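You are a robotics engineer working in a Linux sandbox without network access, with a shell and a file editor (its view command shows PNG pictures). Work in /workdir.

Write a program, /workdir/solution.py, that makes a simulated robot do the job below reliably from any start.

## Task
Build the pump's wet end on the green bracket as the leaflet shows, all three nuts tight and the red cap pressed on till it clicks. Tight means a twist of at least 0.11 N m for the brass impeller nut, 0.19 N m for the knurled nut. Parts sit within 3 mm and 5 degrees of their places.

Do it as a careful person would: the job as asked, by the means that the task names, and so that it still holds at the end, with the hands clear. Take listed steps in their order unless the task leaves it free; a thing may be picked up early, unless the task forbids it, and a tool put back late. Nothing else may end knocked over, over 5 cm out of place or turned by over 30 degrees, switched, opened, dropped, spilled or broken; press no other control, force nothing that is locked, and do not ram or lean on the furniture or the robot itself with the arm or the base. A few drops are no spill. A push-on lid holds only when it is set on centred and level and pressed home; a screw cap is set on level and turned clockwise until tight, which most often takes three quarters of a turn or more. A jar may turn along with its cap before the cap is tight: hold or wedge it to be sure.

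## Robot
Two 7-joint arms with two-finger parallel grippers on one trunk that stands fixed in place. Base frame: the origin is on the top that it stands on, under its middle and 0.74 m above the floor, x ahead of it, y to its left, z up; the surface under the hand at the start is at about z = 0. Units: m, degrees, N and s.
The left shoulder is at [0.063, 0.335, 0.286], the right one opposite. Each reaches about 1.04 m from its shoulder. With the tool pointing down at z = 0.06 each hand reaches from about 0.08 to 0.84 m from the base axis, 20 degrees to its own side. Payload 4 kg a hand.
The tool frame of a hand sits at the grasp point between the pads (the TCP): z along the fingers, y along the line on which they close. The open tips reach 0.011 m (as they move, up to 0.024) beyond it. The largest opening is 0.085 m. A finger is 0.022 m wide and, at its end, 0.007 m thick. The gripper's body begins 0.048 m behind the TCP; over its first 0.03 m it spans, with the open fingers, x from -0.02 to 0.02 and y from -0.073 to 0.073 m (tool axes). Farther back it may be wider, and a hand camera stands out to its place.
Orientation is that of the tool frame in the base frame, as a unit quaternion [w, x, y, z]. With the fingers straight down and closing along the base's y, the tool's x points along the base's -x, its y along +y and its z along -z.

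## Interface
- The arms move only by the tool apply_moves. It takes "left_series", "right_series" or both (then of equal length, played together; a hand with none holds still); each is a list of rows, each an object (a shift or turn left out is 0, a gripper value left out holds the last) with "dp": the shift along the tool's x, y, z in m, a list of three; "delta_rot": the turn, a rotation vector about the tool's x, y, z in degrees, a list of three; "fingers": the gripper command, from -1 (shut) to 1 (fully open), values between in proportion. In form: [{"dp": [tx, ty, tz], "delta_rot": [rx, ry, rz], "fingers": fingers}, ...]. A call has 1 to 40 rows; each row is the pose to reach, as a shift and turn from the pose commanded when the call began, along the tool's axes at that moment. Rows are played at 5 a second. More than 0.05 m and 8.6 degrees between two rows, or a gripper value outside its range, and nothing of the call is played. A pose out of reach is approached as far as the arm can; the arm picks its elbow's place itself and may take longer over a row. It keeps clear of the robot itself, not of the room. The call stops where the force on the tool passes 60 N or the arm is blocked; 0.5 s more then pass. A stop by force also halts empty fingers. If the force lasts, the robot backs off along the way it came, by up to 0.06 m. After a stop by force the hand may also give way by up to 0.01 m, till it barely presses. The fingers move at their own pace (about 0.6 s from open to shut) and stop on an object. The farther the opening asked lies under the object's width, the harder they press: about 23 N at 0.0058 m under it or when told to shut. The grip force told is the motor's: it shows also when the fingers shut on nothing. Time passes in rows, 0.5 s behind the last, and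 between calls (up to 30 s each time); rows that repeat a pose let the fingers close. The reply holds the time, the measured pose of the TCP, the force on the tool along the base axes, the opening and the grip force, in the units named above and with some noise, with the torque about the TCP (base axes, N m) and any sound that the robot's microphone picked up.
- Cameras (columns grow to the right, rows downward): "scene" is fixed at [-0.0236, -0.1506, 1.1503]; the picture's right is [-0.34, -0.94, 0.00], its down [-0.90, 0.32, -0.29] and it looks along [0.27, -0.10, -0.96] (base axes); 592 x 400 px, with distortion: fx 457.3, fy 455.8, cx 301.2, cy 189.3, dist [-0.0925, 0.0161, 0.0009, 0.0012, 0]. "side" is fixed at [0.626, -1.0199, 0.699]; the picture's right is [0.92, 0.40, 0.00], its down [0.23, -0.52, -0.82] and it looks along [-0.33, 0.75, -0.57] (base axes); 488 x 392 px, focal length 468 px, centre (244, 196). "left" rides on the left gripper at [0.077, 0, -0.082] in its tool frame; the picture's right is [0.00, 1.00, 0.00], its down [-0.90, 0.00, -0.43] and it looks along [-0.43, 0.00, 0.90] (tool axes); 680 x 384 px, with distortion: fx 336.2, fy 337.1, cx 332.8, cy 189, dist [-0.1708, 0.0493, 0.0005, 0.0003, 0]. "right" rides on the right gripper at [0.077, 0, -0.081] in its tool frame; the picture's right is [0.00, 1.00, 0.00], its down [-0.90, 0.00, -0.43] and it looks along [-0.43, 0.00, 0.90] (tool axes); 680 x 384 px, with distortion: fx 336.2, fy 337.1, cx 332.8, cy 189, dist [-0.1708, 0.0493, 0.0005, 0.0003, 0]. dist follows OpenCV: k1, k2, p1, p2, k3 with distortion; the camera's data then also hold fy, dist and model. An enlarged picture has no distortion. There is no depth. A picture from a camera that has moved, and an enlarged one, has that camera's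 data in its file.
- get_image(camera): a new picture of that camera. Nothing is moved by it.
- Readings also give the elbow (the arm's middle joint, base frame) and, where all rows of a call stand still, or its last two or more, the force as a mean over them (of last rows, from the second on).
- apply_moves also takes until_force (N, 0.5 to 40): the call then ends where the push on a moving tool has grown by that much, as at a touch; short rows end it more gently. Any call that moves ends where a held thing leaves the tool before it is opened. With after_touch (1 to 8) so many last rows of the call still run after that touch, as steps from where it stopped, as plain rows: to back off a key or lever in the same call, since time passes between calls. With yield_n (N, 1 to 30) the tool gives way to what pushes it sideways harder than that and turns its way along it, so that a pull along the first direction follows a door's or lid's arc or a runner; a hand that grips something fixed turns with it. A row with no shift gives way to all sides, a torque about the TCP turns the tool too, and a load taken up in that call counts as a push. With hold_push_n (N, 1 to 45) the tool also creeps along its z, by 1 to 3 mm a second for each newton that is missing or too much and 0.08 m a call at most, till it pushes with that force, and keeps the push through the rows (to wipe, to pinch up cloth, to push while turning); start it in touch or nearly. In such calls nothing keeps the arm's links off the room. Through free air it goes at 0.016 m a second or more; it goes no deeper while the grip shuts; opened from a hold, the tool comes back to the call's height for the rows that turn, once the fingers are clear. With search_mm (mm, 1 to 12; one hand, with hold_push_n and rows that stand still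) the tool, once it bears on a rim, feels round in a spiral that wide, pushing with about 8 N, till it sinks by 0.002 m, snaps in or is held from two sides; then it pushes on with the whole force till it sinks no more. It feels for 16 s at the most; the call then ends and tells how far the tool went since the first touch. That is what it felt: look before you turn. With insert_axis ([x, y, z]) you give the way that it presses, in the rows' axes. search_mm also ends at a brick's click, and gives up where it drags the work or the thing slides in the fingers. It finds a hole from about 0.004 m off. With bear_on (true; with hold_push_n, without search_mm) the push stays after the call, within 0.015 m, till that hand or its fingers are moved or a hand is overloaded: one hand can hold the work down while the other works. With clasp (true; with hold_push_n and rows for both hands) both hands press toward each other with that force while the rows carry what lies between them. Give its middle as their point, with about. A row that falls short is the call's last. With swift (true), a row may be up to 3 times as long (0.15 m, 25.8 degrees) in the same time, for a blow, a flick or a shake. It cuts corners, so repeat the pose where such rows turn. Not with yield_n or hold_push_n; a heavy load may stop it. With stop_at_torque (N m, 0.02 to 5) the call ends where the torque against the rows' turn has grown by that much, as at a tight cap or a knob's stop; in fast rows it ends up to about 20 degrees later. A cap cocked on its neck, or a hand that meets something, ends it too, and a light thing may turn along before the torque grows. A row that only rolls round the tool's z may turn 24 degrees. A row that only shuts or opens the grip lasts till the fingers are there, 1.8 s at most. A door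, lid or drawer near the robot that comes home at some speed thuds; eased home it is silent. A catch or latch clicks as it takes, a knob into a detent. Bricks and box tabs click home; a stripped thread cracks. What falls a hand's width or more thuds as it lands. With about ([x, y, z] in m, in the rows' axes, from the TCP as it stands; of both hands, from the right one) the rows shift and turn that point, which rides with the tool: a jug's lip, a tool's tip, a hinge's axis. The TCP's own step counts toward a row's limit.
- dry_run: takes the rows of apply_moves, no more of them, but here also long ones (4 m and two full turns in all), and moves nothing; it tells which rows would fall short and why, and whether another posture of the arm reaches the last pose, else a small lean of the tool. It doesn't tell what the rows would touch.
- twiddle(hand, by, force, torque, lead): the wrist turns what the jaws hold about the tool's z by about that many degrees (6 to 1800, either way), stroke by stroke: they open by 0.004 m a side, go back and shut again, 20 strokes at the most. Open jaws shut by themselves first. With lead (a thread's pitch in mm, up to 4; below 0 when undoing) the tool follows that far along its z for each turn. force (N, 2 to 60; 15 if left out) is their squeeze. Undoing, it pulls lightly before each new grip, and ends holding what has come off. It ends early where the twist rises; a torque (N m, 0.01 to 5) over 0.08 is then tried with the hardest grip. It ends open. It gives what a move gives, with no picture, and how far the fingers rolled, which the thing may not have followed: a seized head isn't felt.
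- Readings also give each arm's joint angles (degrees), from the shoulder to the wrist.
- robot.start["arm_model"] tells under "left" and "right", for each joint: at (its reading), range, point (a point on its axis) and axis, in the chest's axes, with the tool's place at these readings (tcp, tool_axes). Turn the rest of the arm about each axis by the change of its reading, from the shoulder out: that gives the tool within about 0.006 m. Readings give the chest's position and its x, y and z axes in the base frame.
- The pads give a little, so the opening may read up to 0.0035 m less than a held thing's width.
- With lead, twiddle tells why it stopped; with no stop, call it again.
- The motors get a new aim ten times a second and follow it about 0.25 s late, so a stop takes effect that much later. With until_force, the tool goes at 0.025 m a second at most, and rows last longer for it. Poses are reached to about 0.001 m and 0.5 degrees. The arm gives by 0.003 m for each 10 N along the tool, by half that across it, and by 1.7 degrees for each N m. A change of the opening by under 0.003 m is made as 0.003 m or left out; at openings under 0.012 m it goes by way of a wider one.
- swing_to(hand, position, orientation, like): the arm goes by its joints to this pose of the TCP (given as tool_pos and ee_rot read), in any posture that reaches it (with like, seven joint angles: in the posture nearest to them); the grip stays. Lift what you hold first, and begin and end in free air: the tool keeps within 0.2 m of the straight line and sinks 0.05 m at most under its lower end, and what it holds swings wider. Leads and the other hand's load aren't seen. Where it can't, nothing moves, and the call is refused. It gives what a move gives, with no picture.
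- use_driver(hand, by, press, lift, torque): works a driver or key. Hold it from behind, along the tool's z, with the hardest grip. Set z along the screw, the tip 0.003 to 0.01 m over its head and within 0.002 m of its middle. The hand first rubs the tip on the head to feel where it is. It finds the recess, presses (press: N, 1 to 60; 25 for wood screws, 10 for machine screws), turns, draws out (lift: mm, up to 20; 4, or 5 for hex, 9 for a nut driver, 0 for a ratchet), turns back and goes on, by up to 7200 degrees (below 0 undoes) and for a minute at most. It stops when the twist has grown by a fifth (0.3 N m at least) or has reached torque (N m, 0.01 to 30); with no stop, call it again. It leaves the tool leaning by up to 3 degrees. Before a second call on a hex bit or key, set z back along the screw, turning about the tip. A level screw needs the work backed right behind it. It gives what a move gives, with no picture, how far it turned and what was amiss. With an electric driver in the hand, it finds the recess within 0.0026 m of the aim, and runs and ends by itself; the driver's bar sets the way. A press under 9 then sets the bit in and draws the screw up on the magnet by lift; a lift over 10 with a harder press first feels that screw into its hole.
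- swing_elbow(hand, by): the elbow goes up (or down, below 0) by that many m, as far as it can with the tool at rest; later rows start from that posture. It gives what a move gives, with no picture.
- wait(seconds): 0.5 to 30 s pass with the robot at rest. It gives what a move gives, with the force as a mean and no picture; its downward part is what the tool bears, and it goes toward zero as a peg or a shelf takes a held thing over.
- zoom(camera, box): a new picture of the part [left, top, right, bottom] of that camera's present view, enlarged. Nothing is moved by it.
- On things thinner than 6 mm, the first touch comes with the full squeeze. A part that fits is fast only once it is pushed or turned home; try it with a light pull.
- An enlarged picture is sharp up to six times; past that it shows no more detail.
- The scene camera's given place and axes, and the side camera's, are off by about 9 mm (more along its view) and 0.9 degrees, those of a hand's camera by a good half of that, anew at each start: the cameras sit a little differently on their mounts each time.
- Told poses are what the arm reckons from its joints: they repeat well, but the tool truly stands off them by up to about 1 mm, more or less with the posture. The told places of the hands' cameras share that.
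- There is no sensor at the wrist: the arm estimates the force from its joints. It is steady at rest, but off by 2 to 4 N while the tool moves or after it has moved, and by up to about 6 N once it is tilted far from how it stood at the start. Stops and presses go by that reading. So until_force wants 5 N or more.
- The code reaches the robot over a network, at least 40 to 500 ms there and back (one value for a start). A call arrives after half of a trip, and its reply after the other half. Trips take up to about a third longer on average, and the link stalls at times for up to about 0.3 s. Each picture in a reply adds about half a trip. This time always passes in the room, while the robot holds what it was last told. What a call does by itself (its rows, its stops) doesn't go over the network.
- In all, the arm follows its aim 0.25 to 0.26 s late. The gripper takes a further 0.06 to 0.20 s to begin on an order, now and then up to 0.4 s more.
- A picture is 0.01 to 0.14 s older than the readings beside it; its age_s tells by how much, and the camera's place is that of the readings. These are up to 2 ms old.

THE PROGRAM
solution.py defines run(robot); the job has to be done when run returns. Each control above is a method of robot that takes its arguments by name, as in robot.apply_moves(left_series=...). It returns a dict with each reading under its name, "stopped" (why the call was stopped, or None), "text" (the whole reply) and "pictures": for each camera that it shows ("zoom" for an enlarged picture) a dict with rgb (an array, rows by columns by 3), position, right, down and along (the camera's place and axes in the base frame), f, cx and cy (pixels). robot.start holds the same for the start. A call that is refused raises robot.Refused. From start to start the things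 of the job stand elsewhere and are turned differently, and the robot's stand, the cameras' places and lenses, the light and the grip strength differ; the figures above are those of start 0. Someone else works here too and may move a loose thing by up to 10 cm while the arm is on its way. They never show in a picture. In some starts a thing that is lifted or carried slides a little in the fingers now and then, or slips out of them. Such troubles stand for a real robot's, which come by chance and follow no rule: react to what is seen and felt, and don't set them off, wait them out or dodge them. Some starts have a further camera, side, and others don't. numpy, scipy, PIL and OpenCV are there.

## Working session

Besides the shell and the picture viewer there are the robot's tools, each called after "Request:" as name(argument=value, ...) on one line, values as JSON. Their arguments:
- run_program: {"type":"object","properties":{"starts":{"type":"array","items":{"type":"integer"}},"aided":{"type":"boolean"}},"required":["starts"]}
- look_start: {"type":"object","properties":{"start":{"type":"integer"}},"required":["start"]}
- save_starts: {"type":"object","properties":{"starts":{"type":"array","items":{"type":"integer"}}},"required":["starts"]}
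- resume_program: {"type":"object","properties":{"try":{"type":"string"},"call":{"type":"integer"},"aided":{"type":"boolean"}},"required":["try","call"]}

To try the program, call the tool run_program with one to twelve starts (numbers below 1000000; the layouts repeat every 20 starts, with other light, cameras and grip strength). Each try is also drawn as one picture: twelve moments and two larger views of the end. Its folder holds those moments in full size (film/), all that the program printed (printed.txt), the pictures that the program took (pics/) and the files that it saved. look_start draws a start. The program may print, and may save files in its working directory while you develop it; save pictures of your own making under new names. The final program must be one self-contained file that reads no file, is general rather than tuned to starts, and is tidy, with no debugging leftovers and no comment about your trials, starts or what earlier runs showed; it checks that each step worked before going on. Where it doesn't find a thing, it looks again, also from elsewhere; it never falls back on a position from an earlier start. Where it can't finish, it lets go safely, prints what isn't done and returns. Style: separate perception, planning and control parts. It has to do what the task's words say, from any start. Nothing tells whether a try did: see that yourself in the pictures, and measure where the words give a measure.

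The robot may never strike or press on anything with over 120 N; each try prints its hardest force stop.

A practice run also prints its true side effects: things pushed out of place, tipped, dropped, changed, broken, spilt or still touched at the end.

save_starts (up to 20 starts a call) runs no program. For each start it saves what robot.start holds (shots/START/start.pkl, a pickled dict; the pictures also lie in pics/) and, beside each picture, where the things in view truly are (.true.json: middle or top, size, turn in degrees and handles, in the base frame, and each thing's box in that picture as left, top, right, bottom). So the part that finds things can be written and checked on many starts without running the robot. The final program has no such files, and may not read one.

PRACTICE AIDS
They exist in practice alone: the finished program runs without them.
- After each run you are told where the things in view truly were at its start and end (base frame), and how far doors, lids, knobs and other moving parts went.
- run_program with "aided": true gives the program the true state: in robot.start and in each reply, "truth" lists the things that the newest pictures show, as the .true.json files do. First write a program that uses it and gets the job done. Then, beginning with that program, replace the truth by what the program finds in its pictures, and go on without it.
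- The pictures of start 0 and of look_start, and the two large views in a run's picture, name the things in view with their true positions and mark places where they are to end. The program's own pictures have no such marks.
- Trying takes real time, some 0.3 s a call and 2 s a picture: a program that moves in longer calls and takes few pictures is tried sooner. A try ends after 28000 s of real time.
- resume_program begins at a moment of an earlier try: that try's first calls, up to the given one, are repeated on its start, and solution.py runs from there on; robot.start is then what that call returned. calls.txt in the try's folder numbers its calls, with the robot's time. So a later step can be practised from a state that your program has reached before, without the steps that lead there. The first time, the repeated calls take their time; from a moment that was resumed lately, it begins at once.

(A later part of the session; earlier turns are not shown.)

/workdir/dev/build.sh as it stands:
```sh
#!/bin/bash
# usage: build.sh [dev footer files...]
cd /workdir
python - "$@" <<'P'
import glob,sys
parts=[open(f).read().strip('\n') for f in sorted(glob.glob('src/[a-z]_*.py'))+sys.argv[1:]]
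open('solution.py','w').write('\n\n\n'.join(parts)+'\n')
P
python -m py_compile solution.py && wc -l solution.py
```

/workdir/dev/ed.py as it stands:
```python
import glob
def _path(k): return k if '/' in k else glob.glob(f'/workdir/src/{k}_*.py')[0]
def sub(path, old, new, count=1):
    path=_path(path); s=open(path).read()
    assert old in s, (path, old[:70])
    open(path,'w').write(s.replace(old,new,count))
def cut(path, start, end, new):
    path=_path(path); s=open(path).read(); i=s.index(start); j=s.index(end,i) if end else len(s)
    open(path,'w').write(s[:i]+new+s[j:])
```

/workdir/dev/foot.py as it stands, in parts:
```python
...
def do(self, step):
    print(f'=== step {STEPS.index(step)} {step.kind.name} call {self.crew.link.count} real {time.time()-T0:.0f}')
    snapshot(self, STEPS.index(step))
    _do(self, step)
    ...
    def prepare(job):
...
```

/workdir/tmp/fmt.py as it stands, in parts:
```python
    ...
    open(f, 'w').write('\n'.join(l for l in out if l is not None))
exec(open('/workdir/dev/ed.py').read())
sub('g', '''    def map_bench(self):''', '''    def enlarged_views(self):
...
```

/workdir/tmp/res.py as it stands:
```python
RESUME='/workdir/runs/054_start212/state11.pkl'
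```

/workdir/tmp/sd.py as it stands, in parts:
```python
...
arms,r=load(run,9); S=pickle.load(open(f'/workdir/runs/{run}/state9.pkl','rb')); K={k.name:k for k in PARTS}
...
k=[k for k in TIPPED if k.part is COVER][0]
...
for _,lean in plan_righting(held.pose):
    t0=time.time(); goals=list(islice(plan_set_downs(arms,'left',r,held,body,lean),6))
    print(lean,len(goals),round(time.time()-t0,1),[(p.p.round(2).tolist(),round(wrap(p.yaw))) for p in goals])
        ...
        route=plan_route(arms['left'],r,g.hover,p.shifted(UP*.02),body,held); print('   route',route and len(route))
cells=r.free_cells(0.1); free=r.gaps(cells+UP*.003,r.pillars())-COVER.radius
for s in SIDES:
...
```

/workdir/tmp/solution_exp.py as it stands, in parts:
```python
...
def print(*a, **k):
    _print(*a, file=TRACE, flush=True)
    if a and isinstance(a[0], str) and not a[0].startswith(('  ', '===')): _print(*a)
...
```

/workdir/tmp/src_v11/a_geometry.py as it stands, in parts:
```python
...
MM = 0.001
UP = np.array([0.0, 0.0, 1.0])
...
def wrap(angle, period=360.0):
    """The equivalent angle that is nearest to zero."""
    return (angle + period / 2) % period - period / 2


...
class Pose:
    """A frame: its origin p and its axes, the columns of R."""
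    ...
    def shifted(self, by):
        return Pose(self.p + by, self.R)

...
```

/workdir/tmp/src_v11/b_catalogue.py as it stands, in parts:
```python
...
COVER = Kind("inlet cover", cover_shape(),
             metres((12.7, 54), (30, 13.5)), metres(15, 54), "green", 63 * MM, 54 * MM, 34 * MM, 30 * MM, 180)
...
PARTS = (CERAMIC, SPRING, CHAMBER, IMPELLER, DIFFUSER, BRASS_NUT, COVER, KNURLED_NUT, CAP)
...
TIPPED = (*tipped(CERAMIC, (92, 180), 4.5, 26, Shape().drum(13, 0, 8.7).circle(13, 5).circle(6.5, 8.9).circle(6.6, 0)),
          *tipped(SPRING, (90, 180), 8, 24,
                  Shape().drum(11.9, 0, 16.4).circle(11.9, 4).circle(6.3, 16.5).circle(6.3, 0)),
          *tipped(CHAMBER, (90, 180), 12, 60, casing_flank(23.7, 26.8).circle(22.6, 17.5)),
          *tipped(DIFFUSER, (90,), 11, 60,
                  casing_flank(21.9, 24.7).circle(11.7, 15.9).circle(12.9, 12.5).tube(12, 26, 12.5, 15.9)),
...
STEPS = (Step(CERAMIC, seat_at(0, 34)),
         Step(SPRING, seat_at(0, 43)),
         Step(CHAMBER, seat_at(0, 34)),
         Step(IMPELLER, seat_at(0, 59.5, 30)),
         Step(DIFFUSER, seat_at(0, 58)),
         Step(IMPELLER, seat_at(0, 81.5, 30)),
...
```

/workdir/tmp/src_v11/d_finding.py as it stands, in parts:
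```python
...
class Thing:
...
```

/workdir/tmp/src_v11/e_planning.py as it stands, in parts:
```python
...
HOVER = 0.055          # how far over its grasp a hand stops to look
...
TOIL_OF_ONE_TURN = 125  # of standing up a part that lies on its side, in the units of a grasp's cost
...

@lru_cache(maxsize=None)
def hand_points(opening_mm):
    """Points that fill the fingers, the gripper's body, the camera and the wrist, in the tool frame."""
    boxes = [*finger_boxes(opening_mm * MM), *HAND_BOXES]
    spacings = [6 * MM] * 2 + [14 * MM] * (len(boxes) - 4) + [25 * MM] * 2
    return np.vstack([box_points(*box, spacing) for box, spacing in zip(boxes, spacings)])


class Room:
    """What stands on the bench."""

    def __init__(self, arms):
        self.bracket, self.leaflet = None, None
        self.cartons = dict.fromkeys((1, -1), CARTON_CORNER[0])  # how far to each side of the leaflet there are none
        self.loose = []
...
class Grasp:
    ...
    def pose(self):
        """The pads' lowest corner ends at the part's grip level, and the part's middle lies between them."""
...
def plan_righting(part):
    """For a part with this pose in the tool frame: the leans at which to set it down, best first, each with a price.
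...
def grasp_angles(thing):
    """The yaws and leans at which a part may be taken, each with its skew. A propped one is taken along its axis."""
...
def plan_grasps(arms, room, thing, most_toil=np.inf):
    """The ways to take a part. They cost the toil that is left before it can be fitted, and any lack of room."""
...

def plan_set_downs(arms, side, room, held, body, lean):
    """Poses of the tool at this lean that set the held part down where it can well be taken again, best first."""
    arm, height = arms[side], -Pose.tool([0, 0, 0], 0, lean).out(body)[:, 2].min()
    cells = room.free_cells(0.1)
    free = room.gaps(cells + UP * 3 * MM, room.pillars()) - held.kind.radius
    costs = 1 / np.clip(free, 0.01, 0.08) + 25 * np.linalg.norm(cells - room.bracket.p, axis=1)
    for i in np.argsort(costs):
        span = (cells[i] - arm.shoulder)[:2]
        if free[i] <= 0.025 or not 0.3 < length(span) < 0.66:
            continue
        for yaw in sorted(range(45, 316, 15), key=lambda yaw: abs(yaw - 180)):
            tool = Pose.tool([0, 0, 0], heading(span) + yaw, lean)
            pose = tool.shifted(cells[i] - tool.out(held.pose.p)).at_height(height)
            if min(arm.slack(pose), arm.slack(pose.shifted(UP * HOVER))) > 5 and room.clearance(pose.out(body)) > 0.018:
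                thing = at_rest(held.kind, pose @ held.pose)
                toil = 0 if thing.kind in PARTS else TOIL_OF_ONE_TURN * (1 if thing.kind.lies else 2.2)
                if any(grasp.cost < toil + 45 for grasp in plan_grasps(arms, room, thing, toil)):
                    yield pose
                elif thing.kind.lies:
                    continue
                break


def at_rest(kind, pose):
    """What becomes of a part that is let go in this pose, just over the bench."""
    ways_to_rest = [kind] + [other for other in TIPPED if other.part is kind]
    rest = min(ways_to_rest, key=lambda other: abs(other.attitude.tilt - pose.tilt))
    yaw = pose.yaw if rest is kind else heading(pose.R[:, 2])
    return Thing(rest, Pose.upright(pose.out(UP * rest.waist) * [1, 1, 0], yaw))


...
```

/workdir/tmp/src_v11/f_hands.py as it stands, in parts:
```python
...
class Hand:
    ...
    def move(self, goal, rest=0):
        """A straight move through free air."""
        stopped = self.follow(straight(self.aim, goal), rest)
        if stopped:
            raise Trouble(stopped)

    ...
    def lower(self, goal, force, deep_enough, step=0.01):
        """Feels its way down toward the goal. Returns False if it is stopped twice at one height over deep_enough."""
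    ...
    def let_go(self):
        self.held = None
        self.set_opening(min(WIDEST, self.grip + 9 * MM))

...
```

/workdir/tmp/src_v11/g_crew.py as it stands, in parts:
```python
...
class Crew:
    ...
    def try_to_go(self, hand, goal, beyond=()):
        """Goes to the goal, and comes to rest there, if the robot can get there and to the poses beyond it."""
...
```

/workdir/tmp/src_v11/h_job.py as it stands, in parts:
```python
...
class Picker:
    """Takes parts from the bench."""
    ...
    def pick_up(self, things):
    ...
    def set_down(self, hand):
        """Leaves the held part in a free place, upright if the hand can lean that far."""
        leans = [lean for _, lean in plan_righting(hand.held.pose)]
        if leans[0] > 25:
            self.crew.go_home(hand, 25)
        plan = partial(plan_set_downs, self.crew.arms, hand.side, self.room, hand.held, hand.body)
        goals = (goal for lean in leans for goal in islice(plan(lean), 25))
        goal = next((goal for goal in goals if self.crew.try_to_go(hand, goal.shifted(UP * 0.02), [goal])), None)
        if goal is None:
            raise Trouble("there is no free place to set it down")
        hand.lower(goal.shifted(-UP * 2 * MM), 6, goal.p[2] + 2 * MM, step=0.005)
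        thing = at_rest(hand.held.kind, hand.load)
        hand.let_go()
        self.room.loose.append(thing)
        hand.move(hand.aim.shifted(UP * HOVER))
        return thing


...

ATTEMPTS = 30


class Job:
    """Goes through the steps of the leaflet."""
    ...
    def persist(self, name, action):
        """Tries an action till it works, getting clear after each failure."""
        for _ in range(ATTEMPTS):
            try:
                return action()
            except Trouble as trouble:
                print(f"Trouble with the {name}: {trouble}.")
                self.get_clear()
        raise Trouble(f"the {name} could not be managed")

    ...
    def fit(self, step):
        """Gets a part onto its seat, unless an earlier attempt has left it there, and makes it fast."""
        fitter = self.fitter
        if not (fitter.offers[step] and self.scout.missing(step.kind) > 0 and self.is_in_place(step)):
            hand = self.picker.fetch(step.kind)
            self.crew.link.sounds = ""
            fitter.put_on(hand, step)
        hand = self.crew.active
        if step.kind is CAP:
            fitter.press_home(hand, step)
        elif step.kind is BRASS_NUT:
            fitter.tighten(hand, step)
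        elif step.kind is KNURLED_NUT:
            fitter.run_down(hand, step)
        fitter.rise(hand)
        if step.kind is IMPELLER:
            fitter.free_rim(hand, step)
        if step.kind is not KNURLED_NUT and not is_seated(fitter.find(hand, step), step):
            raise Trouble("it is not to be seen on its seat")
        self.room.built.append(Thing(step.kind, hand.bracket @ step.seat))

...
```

```bash
cd /workdir; rm -f runs/059_start225/log.pkl; rm -rf runs/059_start225/pics runs/054_start212/pics; grep -a "twidd" runs/059_start222/trace.txt | tail -12 | sed -E 's/p=\[[^]]*\] yaw=[^ ]* F=\[[^]]*\]//; s/q=\[[^]]*\]//' | cut -c1-230; echo; N=$(grep -a -n "fell short" runs/059_start224/trace.txt | head -1 | cut -d: -f1); sed -n "$((N-4)),$((N+1))p" runs/059_start224/trace.txt | cut -c1-260; echo; python - <<'EOF'
import glob,collections,re
out=[]
for f in sorted(glob.glob('/workdir/runs/0[3-5]*/printed.txt')):
    t=open(f,errors='ignore').read()
    if 'is built' not in t: continue
    c=collections.Counter(l for l in t.splitlines() if l.startswith('Trouble'))
    if c and max(c.values())>=3: out.append((f.split('/')[3],sum(c.values()),[(k[17:70],v) for k,v in c.most_common(2)]))
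for o in out: print(o)
EOF
```

```text
  #485 t=1215.3 twidd r n=0 {'by': 900.0, 'force': 15, 'torque': 0.22, 'lead': 1.0}  w=35.9  {'fingers rolled': 900.0, 'strokes': 6}
  #492 t=1265.4 twidd r n=0 {'by': 640.85, 'force': 15, 'torque': 0.22, 'lead': 1.0}  w=35.9  {'fingers rolled': 641.0, 'strokes': 4}
  #501 t=1331.4 twidd r n=0 {'by': 799.49, 'force': 15, 'torque': 0.22, 'lead': 1.0}  w=37.2  {'stopped': 'the twist at the wrist rose to the torque asked for', 'fingers rolled': 613.0, 'strokes': 5}
  #503 t=1350.4 twidd r n=0 {'by': 60.0, 'force': 15, 'torque': 0.32, 'lead': 1.0}  w=37.2  {'fingers rolled': 60.0, 'strokes': 2}
  #505 t=1366.5 twidd r n=0 {'by': 60.0, 'force': 15, 'torque': 0.22, 'lead': 1.0}  w=38.0  {'stopped': 'the twist at the wrist rose to the torque asked for', 'fingers rolled': 23.0, 'strokes': 2}
  #514 t=1404.0 twidd r n=0 {'by': 605.46, 'force': 15, 'torque': 0.22, 'lead': 1.0}  w=36.5  {'stopped': 'it turns too hard, or the strokes slip, at about 0.20 N m', 'fingers rolled': 150.0, 'strokes': 3}
  #525 t=1436.5 twidd r n=0 {'by': 360.0, 'force': 15, 'torque': 0.22, 'lead': 1.0}  w=37.2  {'stopped': 'the twist at the wrist rose to the torque asked for', 'fingers rolled': 2.0, 'strokes': 2}
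  #527 t=1454.4 twidd r n=0 {'by': 60.0, 'force': 15, 'torque': 0.32, 'lead': 1.0}  w=38.0  {'fingers rolled': 60.0, 'strokes': 2}
  #529 t=1469.2 twidd r n=0 {'by': 60.0, 'force': 15, 'torque': 0.22, 'lead': 1.0}  w=37.2  {'stopped': 'the twist at the wrist rose to the torque asked for', 'fingers rolled': 2.0, 'strokes': 2}
  #538 t=1495.0 twidd r n=0 {'by': 569.12, 'force': 15, 'torque': 0.22, 'lead': 1.0}  w=38.0  {'stopped': 'the twist at the wrist rose to the torque asked for', 'fingers rolled': 21.0, 'strokes': 2}
  #539 t=1502.5 twidd r n=0 {'by': 60.0, 'force': 15, 'torque': 0.32, 'lead': 1.0}  w=35.9  {'fingers rolled': 60.0, 'strokes': 1}
  #541 t=1517.9 twidd r n=0 {'by': 60.0, 'force': 15, 'torque': 0.22, 'lead': 1.0}  w=38.0  {'stopped': 'the twist at the wrist rose to the torque asked for', 'fingers rolled': 21.0, 'strokes': 2}

  #380 t=689.3 apply l n=5  p=[319.5, 201.4, 180.1] yaw=-90.2 F=[0.3, -0.2, 0.2] w=43.7 q=[-27, 63, -110, 123, 56, 90, 169] 
  seated inlet cover [319.7, 200.8, 101.0] yaw=-90.1 tilt=0.3 s=0.67 off [-0.6, -0.0, -0.9] 
=== step 10 knurled nut call 381 real 428
  #382 t=692.8 apply l n=7  p=[374.0, 174.2, 342.2] yaw=-89.7 F=[-0.6, -0.1, 0.0] w=43.7 q=[-17, 60, -124, 93, 54, 118, 175] {'left hand out of reach, approached as far as the arm can': 'row 5 (row 5: joint 6, 7 at its end (1 is at the shoulder); short by 0.01
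Trouble with the knurled nut: the arm fell short.
  #383 t=693.7 apply l n=2  p=[373.1, 173.0, 346.7] yaw=-89.7 F=[-0.2, -0.2, -0.5] w=43.7 q=[-16, 59, -124, 92, 53, 118, 175] {'left hand out of reach, approached as far as the arm can': 'row 2 (row 2: joint 6, 7 at its end (1 is at the shoulder); short by 0.0

('033_start64', 5, [('diffuser ring: it is no longer as it was.', 4), ('impeller: the impeller left the fingers.', 1)])
('036_start79', 10, [('impeller: the arm fell short.', 4), ('impeller: it is no longer as it was.', 2)])
('042_start110', 3, [('knurled nut: it is no longer as it was.', 3)])
```

```bash
cd /workdir; cat > tmp/e.py <<'EOF'
exec(open('/workdir/dev/ed.py').read())
sub('e', '''def plan_set_downs(arms, side, room, held, body, lean):
    """Poses of the tool at this lean that set the held part down where it can well be taken again, best first."""
''', '''@lru_cache(maxsize=None)
def least_toil(kind):
    """The toil that is left after the best grasp of a part that rests in this way."""
    thing = Thing(kind, Pose())
    return min(Grasp(thing, "", yaw, lean, suits=kind is kind.part, skew=skew).toil
               for yaw, lean, skew in grasp_angles(thing))


def plan_set_downs(arms, side, room, held, body, lean, spare):
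    """Poses of the tool at this lean that set the held part down, best first.

    Where it then rests, it can be taken again at no more than the spare cost over the least.
    """
''')
sub('e', '''                toil = 0 if thing.kind in PARTS else TOIL_OF_ONE_TURN * (1 if thing.kind.lies else 2.2)
                if any(grasp.cost < toil + 45 for grasp in plan_grasps(arms, room, thing, toil)):
''', '''                least = least_toil(thing.kind)
                if any(grasp.cost < least + spare for grasp in plan_grasps(arms, room, thing, least + spare / 4)):
''')
sub('h', '''        goals = (goal for lean in leans for goal in islice(plan(lean), 25))
''', '''        goals = (goal for spare, lean in product((50, 1000), leans) for goal in islice(plan(lean, spare), 25))
''')
sub('h', '''        fitter = self.fitter
        if not (fitter.offers''', '''        fitter = self.fitter
        if self.crew.active and self.crew.active.held:
            self.picker.set_down(self.crew.active)
        if not (fitter.offers''')
sub('h', 'ATTEMPTS = 30\n', 'ATTEMPTS = 30  # at one step\nREPEATS = 7    # of one and the same trouble at one step\n')
sub('h', '''        for _ in range(ATTEMPTS):
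            try:
                return action()
            except Trouble as trouble:
                print(f"Trouble with the {name}: {trouble}.")
''', '''        troubles = []
        while len(troubles) < ATTEMPTS and all(troubles.count(trouble) < REPEATS for trouble in troubles):
            try:
                return action()
            except Trouble as trouble:
                print(f"Trouble with the {name}: {trouble}.")
                troubles.append(str(trouble))
''')
EOF
python tmp/e.py; dev/build.sh dev/dbg.py dev/foot.py; awk 'length>120' src/*.py
python - <<'EOF'
s=open('/workdir/tmp/sd.py').read()
s=s.replace("body,lean),6)","body,lean,50),6)").split("cells=r.free")[0]+"print([(k.name,round(k.attitude.tilt),round(least_toil(k))) for k in PARTS[:1]+TIPPED])\n"
open('/workdir/tmp/sd.py','w').write(s)
EOF
python tmp/sd.py; grep -n "\.opening = \|set_opening" src/*.py
```

```text
2701 solution.py
[('red cap', array([ 0.34,  0.02, -0.  ]), 0.79), ('knurled nut', array([ 0.07, -0.22, -0.  ]), 0.46), ('knurled nut', array([ 0.12, -0.2 , -0.  ]), 0.59)] {1: np.float64(0.37), -1: np.float64(0.37)}
[(np.float64(70.0), -30.000025646998722), (np.float64(167.99994870600256), 46.0), (np.float64(170.00005129399742), -35.0)]
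-30.000025646998722 5 0.4 [([0.25, -0.2, 0.05], 158), ([0.22, -0.19, 0.05], 139), ([0.29, -0.2, 0.05], 161), ([0.3, 0.47, 0.05], -100), ([-0.03, -0.14, 0.05], 0)]
   route 7
   route 4
   route 7
46.0 6 0.1 [([0.3, -0.23, 0.03], 51), ([0.26, -0.27, 0.03], 62), ([0.3, -0.19, 0.03], 53), ([-0.09, -0.17, 0.03], 151), ([0.26, -0.24, 0.03], 48), ([0.26, -0.2, 0.03], 49)]
   route 13
   route 12
   route 13
-35.0 5 0.3 [([0.25, -0.2, 0.05], 158), ([-0.03, -0.17, 0.05], 16), ([0.22, -0.2, 0.05], 154), ([0.3, 0.47, 0.05], -100), ([-0.03, -0.14, 0.05], 0)]
   route 7
   route 70
   route 7
[('ceramic seal ring', 0, 0), ('ceramic seal ring', 92, 122), ('ceramic seal ring', 180, 254), ('spring seal', 90, 114), ('spring seal', 180, 254), ('seal chamber', 90, 114), ('seal chamber', 180, 254), ('diffuser ring', 90, 114), ('diffuser ring', 180, 254), ('impeller', 90, 114), ('impeller', 133, 200), ('impeller', 180, 254), ('brass nut', 90, 114), ('inlet cover', 108, 186), ('knurled nut', 90, 114), ('knurled nut', 180, 254), ('red cap', 90, 114), ('red cap', 180, 254)]
src/f_hands.py:43:        self.opening = WIDEST      # the opening last commanded
src/f_hands.py:183:    def set_opening(self, opening):
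src/f_hands.py:184:        self.opening = opening
src/f_hands.py:189:        self.set_opening(min(WIDEST, self.grip + 9 * MM))
src/f_hands.py:230:        self.aim, self.opening = Pose.tool(self.pose.p, self.pose.yaw), self.width
src/g_crew.py:154:        hand.opening = WIDEST
src/g_crew.py:253:            hand.opening = WIDEST
src/h_job.py:52:            hand.opening = grasp.opening
src/h_job.py:107:        hand.set_opening(0)
src/h_job.py:110:            hand.set_opening(grasp.opening)
src/h_job.py:239:        hand.opening = min(WIDEST, step.kind.grip_width + 12 * MM)
src/h_job.py:279:            hand.set_opening(0)
src/h_job.py:282:            hand.set_opening(grasp.opening)
src/h_job.py:340:        hand.set_opening(0.016)
src/h_job.py:345:                hand.set_opening(WIDEST)
src/h_job.py:384:                    hand.set_opening(0.03)
```

```bash
cd /workdir; cp -r src tmp/src_v12; echo "RESUME='/workdir/runs/059_start225/state9.pkl'" > tmp/res.py; dev/build.sh dev/dbg.py tmp/res.py dev/foot.py
```

```text
2704 solution.py
```

Request:
resume_program(try="059_start225", call=419)

```text
start 225: the program ran to its end; ended at 1605 s after 235 calls; force stops 0; side effects: none; picture: runs/060_start225/film.png
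truly, at the start (base frame, m): ceramic seal ring middle [0.099, 0.09, 0.005], turned 103.0 degrees; spring seal middle [0.094, 0.043, 0.008], turned -107.0 degrees; steel seal chamber middle [0.383, 0.271, 0.014], turned 41.0 degrees; impeller middle [0.104, -0.024, 0.011], turned -173.0 degrees; impeller middle [0.243, 0.145, 0.011], turned -22.0 degrees; impeller middle [0.137, 0.168, 0.011], turned 60.0 degrees; diffuser ring middle [0.374, -0.155, 0.013], turned 19.0 degrees; inlet cover middle [0.238, -0.328, 0.027], turned -54.0 degrees; brass impeller nut middle [0.31, 0.11, 0.008], turned -50.0 degrees; knurled nut middle [0.125, -0.199, 0.009], turned -74.0 degrees; knurled nut middle [0.074, -0.222, 0.009], turned 29.0 degrees; red dust cap middle [0.34, 0.018, 0.008], turned 138.0 degrees; leaflet middle [0.532, -0.03, 0.133], turned -89.0 degrees
truly, at the end (base frame, m): ceramic seal ring middle [0.22, 0.0, 0.038], turned 102.0 degrees; spring seal middle [0.22, 0.0, 0.051], turned 3.0 degrees; steel seal chamber middle [0.22, 0.0, 0.048], turned 130.0 degrees; impeller middle [0.22, 0.0, 0.114], turned 26.0 degrees; impeller middle [0.22, 0.0, 0.07], turned -33.0 degrees; impeller middle [0.22, 0.0, 0.092], turned 86.0 degrees; diffuser ring middle [0.22, 0.0, 0.071], turned -81.0 degrees; diffuser ring middle [0.219, 0.0, 0.093], turned -20.0 degrees; inlet cover middle [0.22, 0.001, 0.129], turned -90.0 degrees; brass impeller nut middle [0.22, 0.0, 0.133], turned 22.0 degrees; knurled nut middle [0.22, -0.052, 0.127], turned -160.0 degrees; knurled nut middle [0.22, 0.052, 0.126], turned -70.0 degrees; red dust cap middle [0.22, 0.001, 0.152], turned 153.0 degrees
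Trouble with the inlet cover: the inlet cover left the fingers.
Trouble with the knurled nut: the knurled nut left the fingers.
The wet end is built.
real 450 cpu 18
```

```bash
cd /workdir; sed -n '1,/=== step 10/p' runs/060_start225/trace.txt | grep -a "take\|Trouble\|recognise\|thud\|held\|seated" | cut -c1-170
```

```text
  recognise [('inlet', 0.85)] [236.0, -328.0] -> inlet cover [237.2, -328.3, -0.8] yaw=126.2 tilt=0.0 s=0.82 
  take right lean=-30 yaw=-144 cost=83 suits=False
  #438 t=918.7 apply r n=38  p=[249.2, -105.9, 359.3] yaw=-172.8 F=[-0.7, -2.4, 2.1] w=0.0 q=[36, 16, 1, 86, -14, 105, -29] {'stopped': 'stopped in row 18 (right hand): t
Trouble with the inlet cover: the inlet cover left the fingers.
  recognise [('inlet', 1.0), ('inlet', 0.84)] [270.0, -160.0] -> inlet cover [270.1, -162.5, -0.5] yaw=99.5 tilt=0.0 s=0.85 
  recognise [('knurl', 0.53), ('knurl', 0.52)] [260.0, -112.0] -> None 
  recognise [('knurl', 0.39)] [278.0, -216.0] -> None 
  recognise [('inlet', 0.18)] [48.0, -50.0] -> None 
  recognise [('inlet', 0.85)] [270.0, -162.0] -> inlet cover [270.1, -162.7, -0.6] yaw=99.6 tilt=0.0 s=0.82 
  take right lean=0 yaw=-126 cost=21 suits=True
  held inlet cover [-0.7, -0.3, 57.4] yaw=134.6 tilt=0.2 s=0.72 was [-1.3, 0.0, 53.2] 134.6 
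  seated inlet cover [219.3, 0.6, 100.9] yaw=-89.9 tilt=0.2 s=0.71 off [-0.5, 0.3, -1.0] 
```

```bash
cd /workdir; cat > tmp/exp.py <<'EOF'
def _run(robot):
    job = Job(robot); job.prepare(); P = job.picker; crew = job.crew; room = job.room
    global plan_grasps
    real = plan_grasps
    cover = [t for t in room.loose if t.kind is COVER]
    g = P.pick_up(cover); hand = crew.active
    print('  picked lean', g.lean)
    # lay it on its side on purpose
    goal = next(goal for goal in plan_set_downs(crew.arms, hand.side, room, hand.held, hand.body, 46, 1000) if crew.try_to_go(hand, goal.shifted(UP * .02), [goal]))
    hand.lower(goal.shifted(-UP * 2 * MM), 6, goal.p[2] + 2 * MM, step=0.005)
    thing = at_rest(hand.held.kind, hand.load); hand.let_go(); room.loose.append(thing); hand.move(hand.aim.shifted(UP * HOVER))
    room.upset.add(COVER)
    _take2 = Picker.take
    def wrong(arms, room, thing, most_toil=np.inf):
        return [g for g in real(arms, room, thing, most_toil) if not thing.kind.lies or (g.lean == -12 and abs(wrap(g.yaw - thing.pose.yaw)) < 1 and plan_righting(g.part_in_hand)[0][1] < 0) or (g.lean == -12 and plan_righting(g.part_in_hand)[0][1] < 0)]
    def take2(self, hand, grasp):
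        global plan_grasps
        g = _take2(self, hand, grasp); plan_grasps = real; return g
    Picker.take = take2; plan_grasps = wrong
    job.do(STEPS[9]); print('cover done')
EOF
dev/build.sh dev/dbg.py tmp/res.py dev/foot.py tmp/exp.py
```

```text
2726 solution.py
```

Request:
resume_program(try="059_start225", call=419)

```text
start 225: the program ran to its end; ended at 1052 s after 108 calls; force stops 0; side effects: none; picture: runs/061_start225/film.png
truly, at the start (base frame, m): ceramic seal ring middle [0.099, 0.09, 0.005], turned 103.0 degrees; spring seal middle [0.094, 0.043, 0.008], turned -107.0 degrees; steel seal chamber middle [0.383, 0.271, 0.014], turned 41.0 degrees; impeller middle [0.104, -0.024, 0.011], turned -173.0 degrees; impeller middle [0.243, 0.145, 0.011], turned -22.0 degrees; impeller middle [0.137, 0.168, 0.011], turned 60.0 degrees; diffuser ring middle [0.374, -0.155, 0.013], turned 19.0 degrees; inlet cover middle [0.238, -0.328, 0.027], turned -54.0 degrees; brass impeller nut middle [0.31, 0.11, 0.008], turned -50.0 degrees; knurled nut middle [0.125, -0.199, 0.009], turned -74.0 degrees; knurled nut middle [0.074, -0.222, 0.009], turned 29.0 degrees; red dust cap middle [0.34, 0.018, 0.008], turned 138.0 degrees; leaflet middle [0.532, -0.03, 0.133], turned -89.0 degrees
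truly, at the end (base frame, m): steel seal chamber middle [0.22, 0.0, 0.048], turned 130.0 degrees; impeller middle [0.22, 0.0, 0.114], turned 25.0 degrees; diffuser ring middle [0.219, 0.0, 0.07], turned -82.0 degrees; diffuser ring middle [0.219, 0.0, 0.092], turned -20.0 degrees; inlet cover middle [0.22, 0.0, 0.129], turned -90.0 degrees; brass impeller nut middle [0.22, 0.0, 0.133], turned 22.0 degrees; knurled nut middle [0.125, -0.199, 0.009], turned -74.0 degrees; knurled nut middle [0.074, -0.222, 0.009], turned 29.0 degrees; red dust cap middle [0.34, 0.018, 0.008], turned 138.0 degrees; leaflet middle [0.532, -0.03, 0.133], turned -89.0 degrees
Trouble with the inlet cover: it is no longer as it was.
Trouble with the inlet cover: the inlet cover left the fingers.
cover done
real 90 cpu 20
```

```bash
cd /workdir; grep -a "take\|Trouble\|recognise\|thud\|held\|seated\|picked\|Error" runs/061_start225/trace.txt | cut -c1-170 | head -40
```

```text
  recognise [('inlet', 0.85)] [236.0, -328.0] -> inlet cover [237.0, -328.4, -0.7] yaw=126.2 tilt=0.0 s=0.82 
  take right lean=-30 yaw=-144 cost=83 suits=False
  picked lean -30
  recognise [('inlet', 1.0)] [295.0, 233.0] -> None 
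Trouble with the inlet cover: it is no longer as it was.
  recognise [('inlet', 0.83)] [293.0, 239.0] -> inlet cover108 [299.4, 220.1, 0.1] yaw=-51.7 tilt=0.0 s=0.43 
  recognise [('inlet', 0.54)] [296.0, 253.0] -> None 
  recognise [('inlet', 0.26)] [33.0, 62.0] -> None 
  recognise [('inlet', 0.43)] [299.0, 220.0] -> inlet cover108 [295.6, 216.6, -0.4] yaw=-55.5 tilt=0.0 s=0.57 
  take right lean=-12 yaw=-55 cost=268 suits=False
  #468 t=963.8 apply r n=19  p=[251.8, 216.9, 83.4] yaw=-104.7 F=[0.2, 0.2, 3.6] w=0.0 q=[73, 66, 6, 39, -3, 96, 6] {'stopped': 'stopped in row 8 (right hand): the held t
Trouble with the inlet cover: the inlet cover left the fingers.
  recognise [('inlet', 0.85)] [255.0, 205.0] -> inlet cover108 [263.1, 188.3, 0.1] yaw=-49.0 tilt=0.0 s=0.63 
  recognise [('inlet', 0.26)] [33.0, 61.0] -> None 
  recognise [('inlet', 0.23)] [272.0, 87.0] -> None 
  recognise [('inlet', 0.63)] [263.0, 188.0] -> inlet cover108 [265.2, 189.8, -0.4] yaw=-48.4 tilt=0.0 s=0.67 
  take right lean=46 yaw=-48 cost=210 suits=False
  recognise [('inlet', 1.0)] [275.0, 267.0] -> inlet cover [277.2, 265.0, -0.3] yaw=-94.7 tilt=0.0 s=0.76 
  take right lean=0 yaw=-95 cost=13 suits=True
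  held inlet cover [0.2, -0.2, 52.8] yaw=0.2 tilt=0.2 s=0.74 was [0.4, -0.1, 53.0] 0.2 
  seated inlet cover [219.6, 0.2, 101.3] yaw=-90.0 tilt=0.2 s=0.67 off [-0.1, -0.1, -0.6] 
```

```bash
cd /workdir; dev/build.sh; cp solution.py tmp/solution_final1.py; echo "--- prints/files/debug:"; grep -n "print(\|open(\|pickle\|truth\|import \|TODO\|debug\|np.load\|imwrite" solution.py; echo "--- words:"; grep -n -i "start [0-9]\|trial\|earlier run\|layout\|practice" solution.py; echo "--- long:"; awk 'length>120' solution.py | wc -l; python - <<'EOF'
import ast,re
s=open('/workdir/solution.py').read(); t=ast.parse(s)
names=[n.name for n in ast.walk(t) if isinstance(n,(ast.FunctionDef,ast.ClassDef))]+[x.id for n in t.body if isinstance(n,ast.Assign) for x in ast.walk(n.targets[0]) if isinstance(x,ast.Name)]+[a.asname or a.name for n in t.body if isinstance(n,(ast.Import,ast.ImportFrom)) for a in n.names]
print('unused:',[n for n in set(names) if len(re.findall(r'\b'+n+r'\b',s))<2 and not n.startswith('__')])
EOF
python -c "import solution; print('imports ok')"
```

```text
2555 solution.py
--- prints/files/debug:
6:from contextlib import suppress
7:from dataclasses import dataclass, replace
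8:from functools import lru_cache, partial
9:from itertools import chain, combinations, islice, product, takewhile
11:import cv2
12:import numpy as np
13:from scipy.optimize import least_squares
14:from scipy.spatial.distance import cdist
15:from scipy.spatial.transform import Rotation
2478:                print(f"Trouble with the {name}: {trouble}.")
2553:        print(f"Stopping: {trouble}.")
2555:    print("Not done: " + ", ".join(step.kind.name for step in left) + "." if left else "The wet end is built.")
--- words:
--- long:
0
unused: []
imports ok
```

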